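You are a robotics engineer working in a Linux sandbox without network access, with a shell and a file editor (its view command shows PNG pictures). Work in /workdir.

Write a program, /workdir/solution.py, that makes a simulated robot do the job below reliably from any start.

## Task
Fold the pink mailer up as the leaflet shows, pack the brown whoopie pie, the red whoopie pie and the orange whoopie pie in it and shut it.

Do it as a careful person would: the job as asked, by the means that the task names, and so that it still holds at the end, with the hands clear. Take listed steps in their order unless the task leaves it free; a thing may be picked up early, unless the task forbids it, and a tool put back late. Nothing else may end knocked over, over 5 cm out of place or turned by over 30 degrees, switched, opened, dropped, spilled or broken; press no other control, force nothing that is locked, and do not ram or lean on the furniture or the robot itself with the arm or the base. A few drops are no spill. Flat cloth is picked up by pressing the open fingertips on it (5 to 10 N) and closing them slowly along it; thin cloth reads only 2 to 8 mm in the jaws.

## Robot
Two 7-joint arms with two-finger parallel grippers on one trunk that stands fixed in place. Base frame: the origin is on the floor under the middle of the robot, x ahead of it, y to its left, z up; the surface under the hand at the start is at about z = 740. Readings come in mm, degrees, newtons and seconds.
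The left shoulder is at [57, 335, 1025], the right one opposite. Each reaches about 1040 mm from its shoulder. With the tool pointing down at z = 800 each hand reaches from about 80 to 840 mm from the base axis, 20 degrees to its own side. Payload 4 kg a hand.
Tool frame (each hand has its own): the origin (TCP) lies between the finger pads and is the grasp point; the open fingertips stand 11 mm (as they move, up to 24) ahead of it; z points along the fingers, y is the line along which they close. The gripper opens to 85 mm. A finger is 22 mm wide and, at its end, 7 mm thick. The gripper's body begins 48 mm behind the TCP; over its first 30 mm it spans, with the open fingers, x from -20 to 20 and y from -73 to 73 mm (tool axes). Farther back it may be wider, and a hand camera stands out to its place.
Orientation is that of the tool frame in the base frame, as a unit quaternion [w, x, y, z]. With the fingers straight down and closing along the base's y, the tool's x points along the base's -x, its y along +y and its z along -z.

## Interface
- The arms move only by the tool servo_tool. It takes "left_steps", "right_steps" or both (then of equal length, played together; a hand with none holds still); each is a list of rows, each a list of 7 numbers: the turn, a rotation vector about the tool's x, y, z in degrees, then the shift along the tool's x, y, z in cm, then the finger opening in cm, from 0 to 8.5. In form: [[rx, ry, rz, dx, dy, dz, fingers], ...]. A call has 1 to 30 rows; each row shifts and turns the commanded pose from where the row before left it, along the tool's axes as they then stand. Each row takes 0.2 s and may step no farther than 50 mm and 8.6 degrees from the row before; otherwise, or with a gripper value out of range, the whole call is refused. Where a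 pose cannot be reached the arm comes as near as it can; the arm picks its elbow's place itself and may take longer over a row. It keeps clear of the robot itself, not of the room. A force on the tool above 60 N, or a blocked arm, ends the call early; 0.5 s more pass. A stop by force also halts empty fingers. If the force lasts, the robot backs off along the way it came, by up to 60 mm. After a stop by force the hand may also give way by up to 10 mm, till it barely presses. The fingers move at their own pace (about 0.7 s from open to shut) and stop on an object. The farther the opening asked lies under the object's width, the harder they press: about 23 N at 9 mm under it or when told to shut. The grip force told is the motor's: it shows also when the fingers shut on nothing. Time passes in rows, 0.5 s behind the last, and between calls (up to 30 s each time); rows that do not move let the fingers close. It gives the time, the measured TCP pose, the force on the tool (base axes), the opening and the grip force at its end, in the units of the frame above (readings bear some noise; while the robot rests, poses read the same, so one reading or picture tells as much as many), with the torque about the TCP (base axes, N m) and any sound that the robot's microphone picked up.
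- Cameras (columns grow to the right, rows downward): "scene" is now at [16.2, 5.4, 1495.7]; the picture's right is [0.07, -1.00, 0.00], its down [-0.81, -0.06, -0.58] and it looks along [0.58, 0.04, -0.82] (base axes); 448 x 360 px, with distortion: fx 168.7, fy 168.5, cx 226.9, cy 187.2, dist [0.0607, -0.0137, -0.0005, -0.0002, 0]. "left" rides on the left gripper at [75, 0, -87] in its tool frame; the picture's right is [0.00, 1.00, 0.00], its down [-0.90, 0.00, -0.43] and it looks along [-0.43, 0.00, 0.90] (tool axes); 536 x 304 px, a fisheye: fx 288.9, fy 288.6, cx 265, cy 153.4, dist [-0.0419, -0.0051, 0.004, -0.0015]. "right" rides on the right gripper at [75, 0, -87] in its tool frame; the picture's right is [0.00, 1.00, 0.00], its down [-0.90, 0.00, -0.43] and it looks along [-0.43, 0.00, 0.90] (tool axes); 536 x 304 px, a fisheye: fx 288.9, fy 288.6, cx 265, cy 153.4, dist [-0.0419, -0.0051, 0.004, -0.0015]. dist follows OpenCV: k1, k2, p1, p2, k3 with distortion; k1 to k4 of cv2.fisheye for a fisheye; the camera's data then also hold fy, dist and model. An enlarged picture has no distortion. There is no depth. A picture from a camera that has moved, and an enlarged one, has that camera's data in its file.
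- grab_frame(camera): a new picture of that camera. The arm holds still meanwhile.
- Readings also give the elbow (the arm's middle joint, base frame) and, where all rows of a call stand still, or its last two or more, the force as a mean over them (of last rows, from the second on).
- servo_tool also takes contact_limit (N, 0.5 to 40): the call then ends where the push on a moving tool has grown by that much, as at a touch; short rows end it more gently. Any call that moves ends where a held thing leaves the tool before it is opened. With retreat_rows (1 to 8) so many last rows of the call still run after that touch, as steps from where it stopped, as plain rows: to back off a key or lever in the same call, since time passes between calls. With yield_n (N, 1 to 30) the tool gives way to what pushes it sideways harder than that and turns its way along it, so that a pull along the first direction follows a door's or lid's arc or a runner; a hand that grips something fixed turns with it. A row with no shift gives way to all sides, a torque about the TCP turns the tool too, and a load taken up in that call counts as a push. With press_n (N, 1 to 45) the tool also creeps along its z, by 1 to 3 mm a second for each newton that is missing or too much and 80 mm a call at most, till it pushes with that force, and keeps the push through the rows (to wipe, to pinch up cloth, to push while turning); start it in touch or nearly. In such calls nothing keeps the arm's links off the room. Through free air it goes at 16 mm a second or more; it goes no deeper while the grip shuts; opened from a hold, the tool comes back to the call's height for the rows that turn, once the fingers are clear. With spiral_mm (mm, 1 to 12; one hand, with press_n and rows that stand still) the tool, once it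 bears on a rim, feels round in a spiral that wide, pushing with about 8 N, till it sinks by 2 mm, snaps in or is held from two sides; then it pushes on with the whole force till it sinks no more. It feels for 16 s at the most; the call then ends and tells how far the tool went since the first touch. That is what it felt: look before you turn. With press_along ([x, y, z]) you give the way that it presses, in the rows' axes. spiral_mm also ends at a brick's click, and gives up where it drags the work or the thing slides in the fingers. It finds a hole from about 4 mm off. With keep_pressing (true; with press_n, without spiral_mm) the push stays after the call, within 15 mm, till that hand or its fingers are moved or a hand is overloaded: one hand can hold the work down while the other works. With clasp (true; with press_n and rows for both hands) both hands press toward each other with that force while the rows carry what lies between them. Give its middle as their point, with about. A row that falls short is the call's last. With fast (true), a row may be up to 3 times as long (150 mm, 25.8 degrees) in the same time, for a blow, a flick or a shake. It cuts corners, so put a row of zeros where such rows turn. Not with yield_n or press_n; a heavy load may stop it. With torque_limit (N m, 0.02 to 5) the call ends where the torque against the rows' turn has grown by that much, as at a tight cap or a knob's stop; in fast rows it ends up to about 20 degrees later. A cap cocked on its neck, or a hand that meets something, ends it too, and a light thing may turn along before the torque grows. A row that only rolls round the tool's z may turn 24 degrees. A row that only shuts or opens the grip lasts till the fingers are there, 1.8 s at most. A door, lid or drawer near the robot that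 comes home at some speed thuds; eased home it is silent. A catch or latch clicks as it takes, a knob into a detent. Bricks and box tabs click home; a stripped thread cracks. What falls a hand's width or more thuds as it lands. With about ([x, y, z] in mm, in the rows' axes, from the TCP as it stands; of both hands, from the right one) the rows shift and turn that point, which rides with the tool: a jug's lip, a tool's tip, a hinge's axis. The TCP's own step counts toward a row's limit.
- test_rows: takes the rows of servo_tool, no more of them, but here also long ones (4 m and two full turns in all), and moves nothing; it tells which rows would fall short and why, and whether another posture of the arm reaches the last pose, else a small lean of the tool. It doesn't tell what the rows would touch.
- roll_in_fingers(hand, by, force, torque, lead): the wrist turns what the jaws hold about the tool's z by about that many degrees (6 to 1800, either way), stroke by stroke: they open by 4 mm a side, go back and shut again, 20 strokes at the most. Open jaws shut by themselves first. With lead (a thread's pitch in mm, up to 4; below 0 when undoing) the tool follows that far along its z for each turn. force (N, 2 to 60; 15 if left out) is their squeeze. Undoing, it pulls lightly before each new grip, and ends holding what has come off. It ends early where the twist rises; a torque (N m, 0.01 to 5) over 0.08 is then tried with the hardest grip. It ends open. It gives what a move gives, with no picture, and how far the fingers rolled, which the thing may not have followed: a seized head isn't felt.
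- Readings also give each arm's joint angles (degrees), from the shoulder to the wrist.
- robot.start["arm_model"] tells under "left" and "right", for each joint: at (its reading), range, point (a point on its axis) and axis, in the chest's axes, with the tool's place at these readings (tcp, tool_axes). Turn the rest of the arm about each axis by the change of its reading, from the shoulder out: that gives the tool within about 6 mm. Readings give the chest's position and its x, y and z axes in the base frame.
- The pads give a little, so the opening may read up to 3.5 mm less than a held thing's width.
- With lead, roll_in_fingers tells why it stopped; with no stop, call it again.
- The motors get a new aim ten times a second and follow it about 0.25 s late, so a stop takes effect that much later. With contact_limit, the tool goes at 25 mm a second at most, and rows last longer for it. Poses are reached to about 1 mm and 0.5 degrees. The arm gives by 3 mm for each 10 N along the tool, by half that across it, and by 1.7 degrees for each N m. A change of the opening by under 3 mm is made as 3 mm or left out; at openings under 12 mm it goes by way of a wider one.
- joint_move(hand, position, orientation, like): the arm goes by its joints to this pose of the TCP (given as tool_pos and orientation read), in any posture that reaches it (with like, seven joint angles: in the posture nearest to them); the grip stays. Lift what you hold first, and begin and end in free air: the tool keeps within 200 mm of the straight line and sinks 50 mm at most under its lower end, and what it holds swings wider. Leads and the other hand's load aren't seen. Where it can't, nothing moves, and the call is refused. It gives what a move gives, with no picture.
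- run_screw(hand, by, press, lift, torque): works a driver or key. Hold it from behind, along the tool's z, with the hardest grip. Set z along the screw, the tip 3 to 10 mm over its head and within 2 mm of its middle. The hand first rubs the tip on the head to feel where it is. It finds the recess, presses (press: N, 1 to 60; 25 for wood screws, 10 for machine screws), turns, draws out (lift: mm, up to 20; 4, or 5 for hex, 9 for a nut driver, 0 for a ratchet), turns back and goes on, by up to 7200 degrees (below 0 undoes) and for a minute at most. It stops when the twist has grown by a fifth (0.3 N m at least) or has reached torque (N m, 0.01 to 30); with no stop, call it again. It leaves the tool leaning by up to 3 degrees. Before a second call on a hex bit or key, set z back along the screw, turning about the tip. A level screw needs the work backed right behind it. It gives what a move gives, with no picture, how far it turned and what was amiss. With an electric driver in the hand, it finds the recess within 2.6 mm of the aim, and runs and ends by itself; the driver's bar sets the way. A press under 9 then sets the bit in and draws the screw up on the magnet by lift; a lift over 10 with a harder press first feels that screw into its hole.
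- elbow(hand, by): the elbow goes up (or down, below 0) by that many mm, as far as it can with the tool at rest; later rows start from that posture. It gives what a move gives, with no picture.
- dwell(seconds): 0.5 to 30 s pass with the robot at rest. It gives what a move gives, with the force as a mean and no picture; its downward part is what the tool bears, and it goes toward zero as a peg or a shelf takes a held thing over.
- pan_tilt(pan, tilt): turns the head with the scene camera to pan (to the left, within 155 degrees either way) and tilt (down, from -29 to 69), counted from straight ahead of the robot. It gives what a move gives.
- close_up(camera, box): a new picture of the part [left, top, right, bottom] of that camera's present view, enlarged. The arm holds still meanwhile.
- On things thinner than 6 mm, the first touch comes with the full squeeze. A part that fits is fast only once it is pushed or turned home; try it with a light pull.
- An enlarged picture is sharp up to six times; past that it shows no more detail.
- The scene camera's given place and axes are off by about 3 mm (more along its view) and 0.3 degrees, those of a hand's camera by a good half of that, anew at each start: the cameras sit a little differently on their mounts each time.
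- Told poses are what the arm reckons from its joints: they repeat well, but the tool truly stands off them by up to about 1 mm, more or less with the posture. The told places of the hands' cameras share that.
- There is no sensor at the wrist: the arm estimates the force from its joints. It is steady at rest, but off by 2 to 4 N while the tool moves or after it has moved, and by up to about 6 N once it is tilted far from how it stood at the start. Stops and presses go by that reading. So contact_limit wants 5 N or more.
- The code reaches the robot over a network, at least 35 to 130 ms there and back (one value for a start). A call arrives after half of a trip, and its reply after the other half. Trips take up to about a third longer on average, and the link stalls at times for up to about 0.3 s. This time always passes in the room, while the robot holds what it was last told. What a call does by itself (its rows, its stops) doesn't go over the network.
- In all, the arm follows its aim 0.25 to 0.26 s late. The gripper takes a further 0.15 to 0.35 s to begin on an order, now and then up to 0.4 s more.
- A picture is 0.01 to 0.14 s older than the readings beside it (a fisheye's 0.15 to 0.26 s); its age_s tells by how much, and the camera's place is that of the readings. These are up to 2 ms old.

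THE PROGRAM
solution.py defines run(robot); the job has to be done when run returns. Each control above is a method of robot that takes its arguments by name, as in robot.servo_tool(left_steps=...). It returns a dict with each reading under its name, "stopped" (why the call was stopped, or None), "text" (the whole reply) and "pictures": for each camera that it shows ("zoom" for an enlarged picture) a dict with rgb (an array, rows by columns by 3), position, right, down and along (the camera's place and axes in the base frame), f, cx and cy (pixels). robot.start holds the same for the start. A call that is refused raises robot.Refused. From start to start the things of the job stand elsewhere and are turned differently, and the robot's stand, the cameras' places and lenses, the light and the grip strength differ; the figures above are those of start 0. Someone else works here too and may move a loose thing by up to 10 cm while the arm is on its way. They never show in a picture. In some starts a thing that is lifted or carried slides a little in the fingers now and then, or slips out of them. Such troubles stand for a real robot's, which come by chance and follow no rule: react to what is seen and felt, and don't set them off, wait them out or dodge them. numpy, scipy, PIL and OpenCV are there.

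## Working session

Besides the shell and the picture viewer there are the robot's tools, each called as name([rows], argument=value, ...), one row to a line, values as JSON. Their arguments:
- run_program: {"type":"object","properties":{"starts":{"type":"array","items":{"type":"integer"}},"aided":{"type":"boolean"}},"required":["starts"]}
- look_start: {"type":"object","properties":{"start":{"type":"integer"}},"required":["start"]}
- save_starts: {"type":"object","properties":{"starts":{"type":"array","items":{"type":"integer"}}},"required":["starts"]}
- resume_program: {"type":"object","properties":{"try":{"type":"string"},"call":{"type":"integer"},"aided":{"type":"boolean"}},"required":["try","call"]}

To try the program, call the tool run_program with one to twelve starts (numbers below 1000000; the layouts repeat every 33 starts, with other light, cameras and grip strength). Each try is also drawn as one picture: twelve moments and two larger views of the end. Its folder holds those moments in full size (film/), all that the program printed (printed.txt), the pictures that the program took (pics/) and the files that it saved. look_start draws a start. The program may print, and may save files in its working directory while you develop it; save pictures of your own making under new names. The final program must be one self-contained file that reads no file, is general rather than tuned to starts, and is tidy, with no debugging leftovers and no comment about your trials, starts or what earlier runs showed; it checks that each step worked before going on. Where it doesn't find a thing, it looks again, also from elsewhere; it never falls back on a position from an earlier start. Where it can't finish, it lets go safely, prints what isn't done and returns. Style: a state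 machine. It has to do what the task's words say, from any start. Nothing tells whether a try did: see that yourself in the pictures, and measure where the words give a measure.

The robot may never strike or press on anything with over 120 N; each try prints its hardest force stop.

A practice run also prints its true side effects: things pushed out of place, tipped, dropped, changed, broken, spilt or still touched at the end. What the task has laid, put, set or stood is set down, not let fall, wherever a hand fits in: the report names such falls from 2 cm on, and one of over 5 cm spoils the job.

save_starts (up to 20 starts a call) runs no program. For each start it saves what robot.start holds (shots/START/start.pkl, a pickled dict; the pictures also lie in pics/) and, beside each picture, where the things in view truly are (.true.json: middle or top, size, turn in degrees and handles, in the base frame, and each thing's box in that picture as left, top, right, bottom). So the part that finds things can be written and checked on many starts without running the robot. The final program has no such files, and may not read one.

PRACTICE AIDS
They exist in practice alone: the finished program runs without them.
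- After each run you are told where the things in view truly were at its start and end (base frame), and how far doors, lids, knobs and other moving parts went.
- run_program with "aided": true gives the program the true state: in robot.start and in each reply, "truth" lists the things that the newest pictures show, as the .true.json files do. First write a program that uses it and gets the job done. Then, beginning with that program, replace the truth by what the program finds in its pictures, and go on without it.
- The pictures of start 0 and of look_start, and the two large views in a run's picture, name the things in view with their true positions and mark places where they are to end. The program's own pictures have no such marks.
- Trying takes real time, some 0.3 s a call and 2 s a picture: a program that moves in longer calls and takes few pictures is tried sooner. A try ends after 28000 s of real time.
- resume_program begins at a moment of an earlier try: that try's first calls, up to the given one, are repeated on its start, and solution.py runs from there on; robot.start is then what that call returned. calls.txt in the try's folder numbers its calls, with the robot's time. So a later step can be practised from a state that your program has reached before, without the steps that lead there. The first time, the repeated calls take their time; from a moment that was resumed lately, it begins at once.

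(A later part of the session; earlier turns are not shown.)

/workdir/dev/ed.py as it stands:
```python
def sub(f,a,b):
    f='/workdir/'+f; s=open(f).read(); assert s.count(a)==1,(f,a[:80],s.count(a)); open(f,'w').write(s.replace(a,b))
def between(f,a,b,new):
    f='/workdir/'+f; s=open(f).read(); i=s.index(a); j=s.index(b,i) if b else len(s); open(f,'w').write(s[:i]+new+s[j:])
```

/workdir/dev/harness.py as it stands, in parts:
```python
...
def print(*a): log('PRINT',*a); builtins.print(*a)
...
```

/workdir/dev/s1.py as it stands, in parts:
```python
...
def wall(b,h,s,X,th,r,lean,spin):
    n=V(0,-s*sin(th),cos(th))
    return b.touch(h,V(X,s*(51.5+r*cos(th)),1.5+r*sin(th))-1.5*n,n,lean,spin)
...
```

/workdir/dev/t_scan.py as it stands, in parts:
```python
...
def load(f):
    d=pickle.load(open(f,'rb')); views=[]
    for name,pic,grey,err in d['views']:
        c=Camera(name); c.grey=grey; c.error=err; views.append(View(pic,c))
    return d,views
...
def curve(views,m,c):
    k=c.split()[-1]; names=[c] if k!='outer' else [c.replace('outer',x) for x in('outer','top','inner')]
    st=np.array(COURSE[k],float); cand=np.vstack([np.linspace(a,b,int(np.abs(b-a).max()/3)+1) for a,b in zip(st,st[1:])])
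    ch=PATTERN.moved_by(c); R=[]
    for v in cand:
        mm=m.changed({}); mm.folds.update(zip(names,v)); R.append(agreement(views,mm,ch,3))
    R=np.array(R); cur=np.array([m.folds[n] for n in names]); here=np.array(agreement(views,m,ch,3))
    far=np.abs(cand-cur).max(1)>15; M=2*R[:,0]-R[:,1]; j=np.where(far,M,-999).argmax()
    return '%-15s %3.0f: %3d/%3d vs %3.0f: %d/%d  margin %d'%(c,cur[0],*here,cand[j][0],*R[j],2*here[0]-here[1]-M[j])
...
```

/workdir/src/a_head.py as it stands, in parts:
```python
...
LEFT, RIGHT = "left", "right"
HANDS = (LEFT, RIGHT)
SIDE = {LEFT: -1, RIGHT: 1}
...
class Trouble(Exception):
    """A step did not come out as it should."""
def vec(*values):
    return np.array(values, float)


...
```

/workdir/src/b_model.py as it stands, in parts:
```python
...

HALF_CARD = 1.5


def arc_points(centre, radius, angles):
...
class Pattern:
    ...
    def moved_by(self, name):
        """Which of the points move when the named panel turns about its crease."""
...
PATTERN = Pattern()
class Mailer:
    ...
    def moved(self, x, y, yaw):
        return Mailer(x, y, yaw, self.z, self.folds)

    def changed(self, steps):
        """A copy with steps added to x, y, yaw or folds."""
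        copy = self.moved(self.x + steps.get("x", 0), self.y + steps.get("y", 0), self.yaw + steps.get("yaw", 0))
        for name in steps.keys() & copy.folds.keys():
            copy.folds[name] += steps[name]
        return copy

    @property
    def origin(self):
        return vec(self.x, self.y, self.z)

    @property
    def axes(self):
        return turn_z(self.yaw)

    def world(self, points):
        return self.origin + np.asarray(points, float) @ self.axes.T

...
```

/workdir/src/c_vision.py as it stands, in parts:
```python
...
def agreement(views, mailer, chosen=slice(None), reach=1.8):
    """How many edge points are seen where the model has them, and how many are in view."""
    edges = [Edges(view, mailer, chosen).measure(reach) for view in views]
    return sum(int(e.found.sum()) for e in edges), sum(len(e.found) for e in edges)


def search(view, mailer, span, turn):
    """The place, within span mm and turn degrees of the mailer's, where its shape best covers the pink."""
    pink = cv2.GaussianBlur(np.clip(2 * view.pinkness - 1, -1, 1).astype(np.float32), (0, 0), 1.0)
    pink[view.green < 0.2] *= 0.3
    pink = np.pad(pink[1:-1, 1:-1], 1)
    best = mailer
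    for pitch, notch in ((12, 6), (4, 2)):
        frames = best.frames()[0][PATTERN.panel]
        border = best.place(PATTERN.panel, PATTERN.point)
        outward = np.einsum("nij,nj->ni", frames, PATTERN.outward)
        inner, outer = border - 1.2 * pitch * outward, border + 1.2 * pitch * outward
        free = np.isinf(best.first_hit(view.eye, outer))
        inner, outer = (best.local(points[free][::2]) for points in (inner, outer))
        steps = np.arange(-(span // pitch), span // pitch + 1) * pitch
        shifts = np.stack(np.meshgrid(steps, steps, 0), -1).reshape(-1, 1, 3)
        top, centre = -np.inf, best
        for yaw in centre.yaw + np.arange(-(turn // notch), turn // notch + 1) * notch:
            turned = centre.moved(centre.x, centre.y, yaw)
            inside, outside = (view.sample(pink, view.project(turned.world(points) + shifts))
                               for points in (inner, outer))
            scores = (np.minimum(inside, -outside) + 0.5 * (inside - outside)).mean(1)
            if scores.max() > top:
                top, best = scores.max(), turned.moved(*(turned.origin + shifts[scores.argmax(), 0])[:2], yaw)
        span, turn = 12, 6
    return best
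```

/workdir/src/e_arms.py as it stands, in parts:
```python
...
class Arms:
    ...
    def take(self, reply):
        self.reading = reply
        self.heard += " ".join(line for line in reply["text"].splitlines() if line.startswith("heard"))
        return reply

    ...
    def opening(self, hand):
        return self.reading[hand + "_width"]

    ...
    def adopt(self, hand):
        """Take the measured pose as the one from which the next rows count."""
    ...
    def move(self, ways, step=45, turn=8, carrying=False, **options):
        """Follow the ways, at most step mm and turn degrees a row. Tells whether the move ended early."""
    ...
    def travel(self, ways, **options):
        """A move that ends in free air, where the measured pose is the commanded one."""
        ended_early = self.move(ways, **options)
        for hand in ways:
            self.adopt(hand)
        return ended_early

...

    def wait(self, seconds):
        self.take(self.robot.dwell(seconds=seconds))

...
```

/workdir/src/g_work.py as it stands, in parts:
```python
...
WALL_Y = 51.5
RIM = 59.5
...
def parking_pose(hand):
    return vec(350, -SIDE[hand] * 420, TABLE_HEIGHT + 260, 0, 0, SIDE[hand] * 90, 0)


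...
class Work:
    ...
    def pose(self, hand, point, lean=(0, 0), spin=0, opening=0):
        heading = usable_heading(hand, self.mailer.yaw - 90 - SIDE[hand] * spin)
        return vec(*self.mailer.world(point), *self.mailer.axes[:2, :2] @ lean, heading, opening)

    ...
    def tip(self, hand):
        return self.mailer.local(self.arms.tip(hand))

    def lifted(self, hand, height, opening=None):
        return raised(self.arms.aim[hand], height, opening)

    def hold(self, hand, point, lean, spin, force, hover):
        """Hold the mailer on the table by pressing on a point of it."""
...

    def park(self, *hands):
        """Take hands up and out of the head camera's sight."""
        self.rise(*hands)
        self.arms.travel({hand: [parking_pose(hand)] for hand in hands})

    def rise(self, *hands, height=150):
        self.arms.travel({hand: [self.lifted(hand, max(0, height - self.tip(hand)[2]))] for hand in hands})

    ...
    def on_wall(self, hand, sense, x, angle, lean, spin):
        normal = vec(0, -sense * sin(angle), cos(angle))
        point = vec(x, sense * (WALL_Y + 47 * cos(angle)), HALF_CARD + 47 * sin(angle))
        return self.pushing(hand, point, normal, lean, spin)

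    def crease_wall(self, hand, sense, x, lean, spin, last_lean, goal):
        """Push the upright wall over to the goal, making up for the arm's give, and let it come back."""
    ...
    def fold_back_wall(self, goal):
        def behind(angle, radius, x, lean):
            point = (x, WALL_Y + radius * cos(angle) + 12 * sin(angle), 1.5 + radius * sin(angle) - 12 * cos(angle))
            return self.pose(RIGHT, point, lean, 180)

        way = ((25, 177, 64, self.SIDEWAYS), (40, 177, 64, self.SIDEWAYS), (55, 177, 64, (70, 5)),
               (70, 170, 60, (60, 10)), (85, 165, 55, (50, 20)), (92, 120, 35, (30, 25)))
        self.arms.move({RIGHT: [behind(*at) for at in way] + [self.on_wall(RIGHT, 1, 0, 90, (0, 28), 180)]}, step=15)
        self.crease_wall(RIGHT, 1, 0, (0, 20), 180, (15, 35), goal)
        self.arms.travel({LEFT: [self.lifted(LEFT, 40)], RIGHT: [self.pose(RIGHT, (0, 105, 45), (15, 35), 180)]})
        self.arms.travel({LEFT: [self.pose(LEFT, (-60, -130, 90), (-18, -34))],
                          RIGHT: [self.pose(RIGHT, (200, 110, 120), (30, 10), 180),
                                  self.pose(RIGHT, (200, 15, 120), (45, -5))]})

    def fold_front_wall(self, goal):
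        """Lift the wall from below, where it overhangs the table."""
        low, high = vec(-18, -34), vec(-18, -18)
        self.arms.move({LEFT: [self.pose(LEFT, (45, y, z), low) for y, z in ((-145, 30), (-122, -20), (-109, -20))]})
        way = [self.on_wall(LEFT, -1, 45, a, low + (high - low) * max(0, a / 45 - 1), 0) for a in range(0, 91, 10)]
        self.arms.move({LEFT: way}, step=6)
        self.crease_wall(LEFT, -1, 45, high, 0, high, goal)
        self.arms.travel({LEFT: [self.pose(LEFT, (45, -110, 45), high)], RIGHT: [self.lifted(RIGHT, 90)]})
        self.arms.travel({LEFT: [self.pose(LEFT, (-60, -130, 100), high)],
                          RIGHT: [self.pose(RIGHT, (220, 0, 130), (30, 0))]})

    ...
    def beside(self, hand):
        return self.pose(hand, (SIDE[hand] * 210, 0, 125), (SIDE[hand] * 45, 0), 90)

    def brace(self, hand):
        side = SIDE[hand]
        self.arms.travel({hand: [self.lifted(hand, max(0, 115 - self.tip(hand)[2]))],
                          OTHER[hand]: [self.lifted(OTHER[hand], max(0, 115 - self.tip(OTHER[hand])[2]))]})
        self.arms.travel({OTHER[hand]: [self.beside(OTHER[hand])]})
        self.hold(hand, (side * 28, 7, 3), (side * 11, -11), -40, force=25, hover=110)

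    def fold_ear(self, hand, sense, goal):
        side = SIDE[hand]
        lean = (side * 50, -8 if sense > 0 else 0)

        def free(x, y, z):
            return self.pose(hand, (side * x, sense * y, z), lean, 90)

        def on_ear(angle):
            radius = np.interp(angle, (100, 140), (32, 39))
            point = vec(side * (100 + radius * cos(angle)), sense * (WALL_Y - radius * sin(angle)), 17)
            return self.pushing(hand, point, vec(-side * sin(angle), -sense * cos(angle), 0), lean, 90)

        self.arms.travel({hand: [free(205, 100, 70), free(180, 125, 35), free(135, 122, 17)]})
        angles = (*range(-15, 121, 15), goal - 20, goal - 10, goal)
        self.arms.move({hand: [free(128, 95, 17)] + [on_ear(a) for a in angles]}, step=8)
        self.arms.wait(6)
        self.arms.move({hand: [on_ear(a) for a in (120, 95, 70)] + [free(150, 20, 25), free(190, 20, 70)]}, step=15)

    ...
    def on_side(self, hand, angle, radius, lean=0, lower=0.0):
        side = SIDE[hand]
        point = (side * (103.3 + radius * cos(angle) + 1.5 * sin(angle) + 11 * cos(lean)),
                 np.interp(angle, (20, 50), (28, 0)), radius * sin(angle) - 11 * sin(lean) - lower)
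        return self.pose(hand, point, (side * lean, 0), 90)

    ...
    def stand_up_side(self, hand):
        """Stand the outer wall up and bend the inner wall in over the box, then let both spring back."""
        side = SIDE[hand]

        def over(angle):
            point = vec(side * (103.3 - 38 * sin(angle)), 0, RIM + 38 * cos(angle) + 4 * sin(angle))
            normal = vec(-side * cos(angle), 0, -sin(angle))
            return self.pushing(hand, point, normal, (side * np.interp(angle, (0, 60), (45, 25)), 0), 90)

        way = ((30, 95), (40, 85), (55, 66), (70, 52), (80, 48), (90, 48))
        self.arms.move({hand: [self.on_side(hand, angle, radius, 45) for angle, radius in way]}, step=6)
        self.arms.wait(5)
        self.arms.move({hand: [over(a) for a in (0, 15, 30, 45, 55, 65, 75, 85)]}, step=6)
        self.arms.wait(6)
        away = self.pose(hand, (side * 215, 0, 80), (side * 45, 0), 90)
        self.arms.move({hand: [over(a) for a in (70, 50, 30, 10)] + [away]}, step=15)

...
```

```bash
cd /workdir; python3 - <<'EOF'
import sys; sys.path.insert(0,'dev')
from ed import *
# ---- vision: stage scan
sub('src/c_vision.py','''def search(view, mailer, span, turn):''','''def likeliest_fold(views, mailer, crease):
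    """The mailer itself, or one with this crease at another angle that the views bear out clearly better."""
    def merit(model):
        found, shown = agreement(views, model, PATTERN.moved_by(crease), 3)
        return 2 * found - shown

    best = max((mailer.folded(crease, angle) for angle in range(-45, 100, 3)), key=merit)
    return best if merit(best) > max(merit(mailer), 5) + 20 else mailer


def search(view, mailer, span, turn):''')
sub('src/b_model.py','''    @property
    def origin(self):''','''    def folded(self, crease, angle):
        """A copy with a crease at this angle. The rest of a side follows its outer wall."""
        copy = self.moved(self.x, self.y, self.yaw)
        copy.folds[crease] = angle
        if crease.endswith("outer"):
            for part, angles in SIDE_STAGES.items():
                copy.folds[crease.replace("outer", part)] = float(np.interp(angle, SIDE_STAGES["outer"], angles))
        return copy

    def shifted(self, x, y):
        """A copy moved along its own axes."""
        return self.moved(*self.world((x, y, 0))[:2], self.yaw)

    @property
    def origin(self):''')
sub('src/b_model.py','''HALF_CARD = 1.5
''','''HALF_CARD = 1.5
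SIDE_STAGES = {"outer": (0, 16, 51, 62, 90), "top": (0, 9, 36, 50, 90), "inner": (0, 8, 2, 55, 90)}
''')

# ---- arms
sub('src/e_arms.py','''    def wait(self, seconds):''','''    def lift_elbow(self, hand):
        self.take(self.robot.elbow(hand=hand, by=300))
        self.adopt(hand)

    def wait(self, seconds):''')

# ---- work
sub('src/g_work.py','''    def park(self, *hands):
        """Take hands up and out of the head camera's sight."""
        self.rise(*hands)
        self.arms.travel({hand: [parking_pose(hand)] for hand in hands})
''','''    def is_at(self, hand, point):
        return np.linalg.norm(self.tip(hand) - point) < 15

    def park(self, *hands):
        """Take hands up and out of the head camera's sight."""
        self.rise(*hands)
        self.arms.travel({hand: [parking_pose(hand)] for hand in hands})

    def back_off(self, hand):
        """Let go, and draw the hand back along its fingers."""
        self.arms.adopt(hand)
        opened = self.lifted(hand, 0, min(85, self.arms.opening(hand) + 10))
        drawn = opened - vec(*70 * self.arms.axes(hand)[:, 2], 0, 0, 0, 0)
        self.arms.travel({hand: [opened] * 4 + [drawn]}, step=12)
''')
sub('src/g_work.py','''    def fold_front_wall(self, goal):
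        """Lift the wall from below, where it overhangs the table."""
        low, high = vec(-18, -34), vec(-18, -18)
        self.arms.move({LEFT: [self.pose(LEFT, (45, y, z), low) for y, z in ((-145, 30), (-122, -20), (-109, -20))]})
        way = [self.on_wall(LEFT, -1, 45, a, low + (high - low) * max(0, a / 45 - 1), 0) for a in range(0, 91, 10)]
        self.arms.move({LEFT: way}, step=6)
        self.crease_wall(LEFT, -1, 45, high, 0, high, goal)
        self.arms.travel({LEFT: [self.pose(LEFT, (45, -110, 45), high)], RIGHT: [self.lifted(RIGHT, 90)]})
''','''    def fold_front_wall(self, x, goal):
        """Lift the wall from below, where it overhangs the table."""
        low, high = vec(-18, -34), vec(-18, -18)
        self.arms.travel({LEFT: [self.pose(LEFT, (-60, -130, 90), low)]})
        self.arms.move({LEFT: [self.pose(LEFT, (x, y, z), low) for y, z in ((-140, 30), (-122, -20), (-109, -20))]})
        way = [self.on_wall(LEFT, -1, x, a, low + (high - low) * max(0, a / 45 - 1), 0) for a in range(0, 91, 10)]
        self.arms.move({LEFT: way}, step=6)
        self.crease_wall(LEFT, -1, x, high, 0, high, goal)
        self.arms.travel({LEFT: [self.pose(LEFT, (x, -110, 45), high)], RIGHT: [self.lifted(RIGHT, 90)]})
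''')
sub('src/g_work.py','''        self.arms.travel({LEFT: [self.pose(LEFT, (-60, -130, 90), (-18, -34))],
                          RIGHT: [self.pose(RIGHT, (200, 110, 120), (30, 10), 180),
                                  self.pose(RIGHT, (200, 15, 120), (45, -5))]})
''','''        self.arms.travel({LEFT: [self.pose(LEFT, (-60, -130, 90), (-18, -34))],
                          RIGHT: [self.pose(RIGHT, (200, 110, 120), (30, 10), 180)]})

    def hold_floor_from_right(self, x):
        self.arms.travel({RIGHT: [self.pose(RIGHT, (200, 15, 120), (45, -5))]})
        self.hold(RIGHT, (x, 22, 3), (45, -5), 0, force=30, hover=67)
''')
between('src/g_work.py','    def brace(self, hand):','    def fold_ear(','''    def stand_by(self):
        """Both hands to the sides of the box."""
        self.rise(*HANDS, height=115)
        self.arms.travel({hand: [self.beside(hand)] for hand in HANDS})

    def brace(self, hand):
        side = SIDE[hand]
        point = (side * 28, 7, 3)
        if not self.is_at(hand, point):
            self.stand_by()
            self.hold(hand, point, (side * 11, -11), -40, force=25, hover=110)

''')
sub('src/g_work.py','''        way = ((30, 95), (40, 85), (55, 66), (70, 52), (80, 48), (90, 48))
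        self.arms.move({hand: [self.on_side(hand, angle, radius, 45) for angle, radius in way]}, step=6)
''','''        way = ((30, 102), (42, 98), (52, 88), (62, 68), (72, 52), (80, 48), (90, 48))
        if self.arms.move({hand: [self.on_side(hand, *at, 45) for at in way]}, step=6, contact_limit=25):
            raise Trouble("the side has caught on the hand")
''')
sub('src/g_work.py','''        side = SIDE[hand]
        self.hold(hand, (side * 56, -WALL_Y, RIM + 4), (side * 52, -3), 90, force=20, hover=40)
''','''        side = SIDE[hand]
        point = (side * 56, -WALL_Y, RIM + 4)
        if not self.is_at(hand, point):
            self.stand_by()
            self.hold(hand, point, (side * 52, -3), 90, force=20, hover=40)
''')
EOF
sed -n 1,60p dev/clear.py; python3 - <<'EOF'
import pickle,numpy as np
S=pickle.load(open('/workdir/shots/17/start.pkl','rb'))
for h in ('left','right'): print(h,S['arm_model'][h]['range'],np.round(S['arm_model'][h]['point']))
EOF
```

```text
import numpy as np, cv2
from scipy.spatial.transform import Rotation as Rot
from scipy.spatial import cKDTree
def V(*a): return np.array(a,float)
def tip(w): return np.sqrt(57.5**2-(w/2-5.7)**2)-33.2
def rz(a): return Rot.from_euler('z',a,degrees=True).as_matrix()
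def swing(l): return Rot.from_rotvec([-l[1],l[0],0],degrees=True).as_matrix()
def sin(a): return np.sin(np.radians(a))
def cos(a): return np.cos(np.radians(a))
def rect(x0,x1,y0,y1): return [(x0,y0),(x1,y0),(x1,y1),(x0,y1)]
PAN={'base':(None,None,None,rect(-103.3,103.3,-51.5,51.5)),
 'F':('base',(0,-51.5),(0,-1),rect(-100,100,-109.3,-51.5)),
 'B':('base',(0,51.5),(0,1),rect(-100,100,51.5,109.7)),
 'Lid':('B',(0,109.7),(0,1),rect(-93,93,109.7,209)),
 'Tuck':('Lid',(0,209),(0,1),[(-87.5,209),(87.5,209),(87.5,243),(82,255),(70,260.5),(-70,260.5),(-82,255),(-87.5,243)])}
for n,g in (('R',1),('L',-1)):
    m=lambda P:[(g*x,y) for x,y in P]
    PAN[n+'o']=('base',(g*103.3,0),(g,0),m(rect(103.3,161.3,-53,53)))
    PAN[n+'t']=(n+'o',(g*161.3,0),(g,0),m(rect(161.3,168,-49,49)))
    PAN[n+'i']=(n+'t',(g*168,0),(g,0),m([(168,-49),(224.7,-46),(224.7,-9),(227,-9),(227,9),(224.7,9),(224.7,46),(168,49)]))
    for e,p,s in (('fe','F',-1),('be','B',1)):
        PAN[n+e]=(p,(g*100,0),(g,0),m([(100,s*55),(147.5,s*55),(147.5,s*92),(122,s*107.5),(100,s*107.5)]))
    PAN[n+'w']=('Lid',(g*92,0),(g,0),m([(92,112),(110,116),(126,126),(137,140),(141,153),(141,185),(92,203)]))
def poses(A):
    T={}
    for k,(par,p,d,_) in PAN.items():
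        if par is None: T[k]=(np.eye(3),np.zeros(3)); continue
        R=Rot.from_rotvec(V(d[1],-d[0],0)*A.get(k,0),degrees=True).as_matrix(); c=V(*p,1.5); R0,t0=T[par]
        T[k]=(R0@R,R0@(c-R@c)+t0)
    return T
def boxpts(lo,hi,s=2.5):
    ax=[np.linspace(a,b,max(2,int(abs(b-a)/s)+1)) for a,b in zip(lo,hi)]
    G=np.stack(np.meshgrid(*ax,indexing='ij'),-1); m=np.ones(G.shape[:3],bool); m[1:-1,1:-1,1:-1]=False
    return G[m]
def link(a,b,r,hx):
    a,b=V(*a),V(*b); L=np.linalg.norm(b-a); u=(b-a)/L; n=V(-u[1],u[0]); P=boxpts((-hx,-r*.7,-r),(hx,L+r*.7,r),3)
    return np.c_[P[:,0],a+P[:,1:2]*u+P[:,2:3]*n]
_h={}
def hand(w):
    if w in _h: return _h[w]
    t=tip(w); o={}; a=np.arcsin((w/2-5.7)/57.5)-np.arcsin(-5.7/57.5)
    d=V(25,20); kn=V(30.6,-81)+V(d[0]*np.cos(a)+d[1]*np.sin(a),-d[0]*np.sin(a)+d[1]*np.cos(a))
    for s,n in ((1,'+'),(-1,'-')):
        f=V(1,s,1)
        o['pad'+n]=np.r_[boxpts((-11,w/2,t-37),(11,w/2+6.5,t),2),boxpts((-7.5,w/2+6,t-37),(7.5,w/2+13,t-5),2)]*f
        o['foll'+n]=link((w/2+7,t-43),(w/2+25,t-47),6,13.5)*f
        o['coup'+n]=np.r_[link((w/2+25,t-47),kn,6,8),link(kn,(30.6,-81),6,6)]*f
        o['knuck'+n]=link((w/2+7,t-43),(12.7,t-43-(t+33.2)),6,19.5)*f
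    th=np.linspace(0,2*np.pi,60); 
    o['body']=np.r_[boxpts((-12,-43,-101),(12,43,-68),4),np.concatenate([np.c_[r*np.cos(th),r*np.sin(th),np.full(60,z)] for r,z in [(15,-101),(27,-101)]+[(38,z) for z in range(-101,-330,-6)]])]
    o['side']=boxpts((-53,-16,-119),(-29,16,-83),3)
    o['cam']=boxpts((-13,-14,-26),(13,14,0),3)@Rot.from_euler('y',-25.5,degrees=True).as_matrix().T+V(75,0,-87)
    o['white']=boxpts((37,-48,-166),(82,48,-141),4)
    _h[w]=o; return o
def place(h,p,lean=(0,0),spin=0,w=0):
    R=swing(lean)@rz(-90-(1 if h=='right' else -1)*spin)@np.diag([1.,-1,-1]); t=V(*p)-R[:,2]*tip(w)
    return {k:v@R.T+t for k,v in hand(w).items()}
def pdist(P,poly):
    poly=np.array(poly,float); a=poly; e=np.roll(poly,-1,0)-a; D=P[:,None,:2]-a
    u=np.clip((D*e).sum(-1)/(e*e).sum(-1),0,1); d=np.linalg.norm(D-u[...,None]*e,axis=-1).min(1)
left [[-175.0, 175.0], [-126.0, 126.0], [-175.0, 175.0], [2.0, 145.0], [-175.0, 175.0], [-117.0, 117.0], [-175.0, 175.0]] [[  60.  330. -128.]
 [  57.  335.    0.]
 [ 182.  420.  146.]
 [ 308.  497.  296.]
 [ 469.  364.  280.]
 [ 551.  298.  270.]
 [ 552.  299.  103.]]
right [[-175.0, 175.0], [-126.0, 126.0], [-175.0, 175.0], [2.0, 145.0], [-175.0, 175.0], [-117.0, 117.0], [-175.0, 175.0]] [[  60. -330. -128.]
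 [  58. -335.    0.]
 [ 155. -388.  179.]
 [ 252. -431.  361.]
 [ 409. -300.  321.]
 [ 490. -236.  299.]
 [ 490. -235.  132.]]
```

```bash
cd /workdir; sed -i 's/ch=PATTERN.moved_by(c); R=\[\]/ch=slice(None); R=[]/' dev/t_scan.py; time python3 dev/t_scan.py 062_start5 062_start17 061 | sed -E 's/ +[0-9]+\/ *[0-9]+//g' | grep -v "^back\|^front\|outer" | cut -c1-130
```

```text
right back ear   83: vs  63:  margin 28 0625_153   BEFORE  -41: vs  42:  margin 32
right back ear   85: vs  66:  margin 18 06217_121   BEFORE  -41: vs  42:  margin 30
left back ear    85: vs  69:  margin 12 06217_146   BEFORE  -41: vs  42:  margin 33
left front ear   85: vs  66:  margin 8 06217_139   BEFORE  -38: vs   9:  margin 73
right front ear  86: vs  51:  margin 8 0625_146   BEFORE  -35: vs   0:  margin 61
left back ear    86: vs  63:  margin 10 0625_178   BEFORE  -41: vs  42:  margin 35
right front ear  87: vs  66:  margin 5 06217_114   BEFORE  -37: vs   0:  margin 57
left front ear   88: vs  54:  margin 16 0625_171   BEFORE  -36: vs   3:  margin 71
flap             62: vs 110:  margin 8 0610_381   BEFORE    0: vs  58:  margin 11
flap             62: vs 110:  margin 18 0625_402   BEFORE    0: vs  61:  margin 44
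flap            100: vs  79:  margin 39 0625_424   BEFORE   69: vs  89:  margin -10
lid              10: vs -25:  margin 260 06217_058   BEFORE    0: vs  81:  margin 176
lid              10: vs -25:  margin 292 0625_089   BEFORE    0: vs  87:  margin 208
lid              47: vs -25:  margin 118 0625_415   BEFORE  -20: vs  32:  margin 71
lid              48: vs  72:  margin 142 0610_394   BEFORE  -21: vs  32:  margin 53
lid              67: vs  39:  margin 80 0625_424   BEFORE   47: vs -25:  margin 118
lid              90: vs  72:  margin 4 0625_434   BEFORE   67: vs  39:  margin 80
lid             -20: vs  32:  margin 233 0625_102   BEFORE   10: vs -25:  margin 292
lid             -21: vs  32:  margin 227 06217_071   BEFORE   10: vs -25:  margin 260
left wing        91: vs  74:  margin 21 0610_350   BEFORE    0: vs  17:  margin 30
right wing       92: vs  74:  margin 46 0610_370   BEFORE    0: vs  32:  margin 50
left wing        92: vs  74:  margin 31 0625_371   BEFORE    0: vs  35:  margin 47
right wing       94: vs  77:  margin 42 0625_391   BEFORE    0: vs  32:  margin 57
real	0m29.292s
user	0m55.276s
sys	0m0.257s
```

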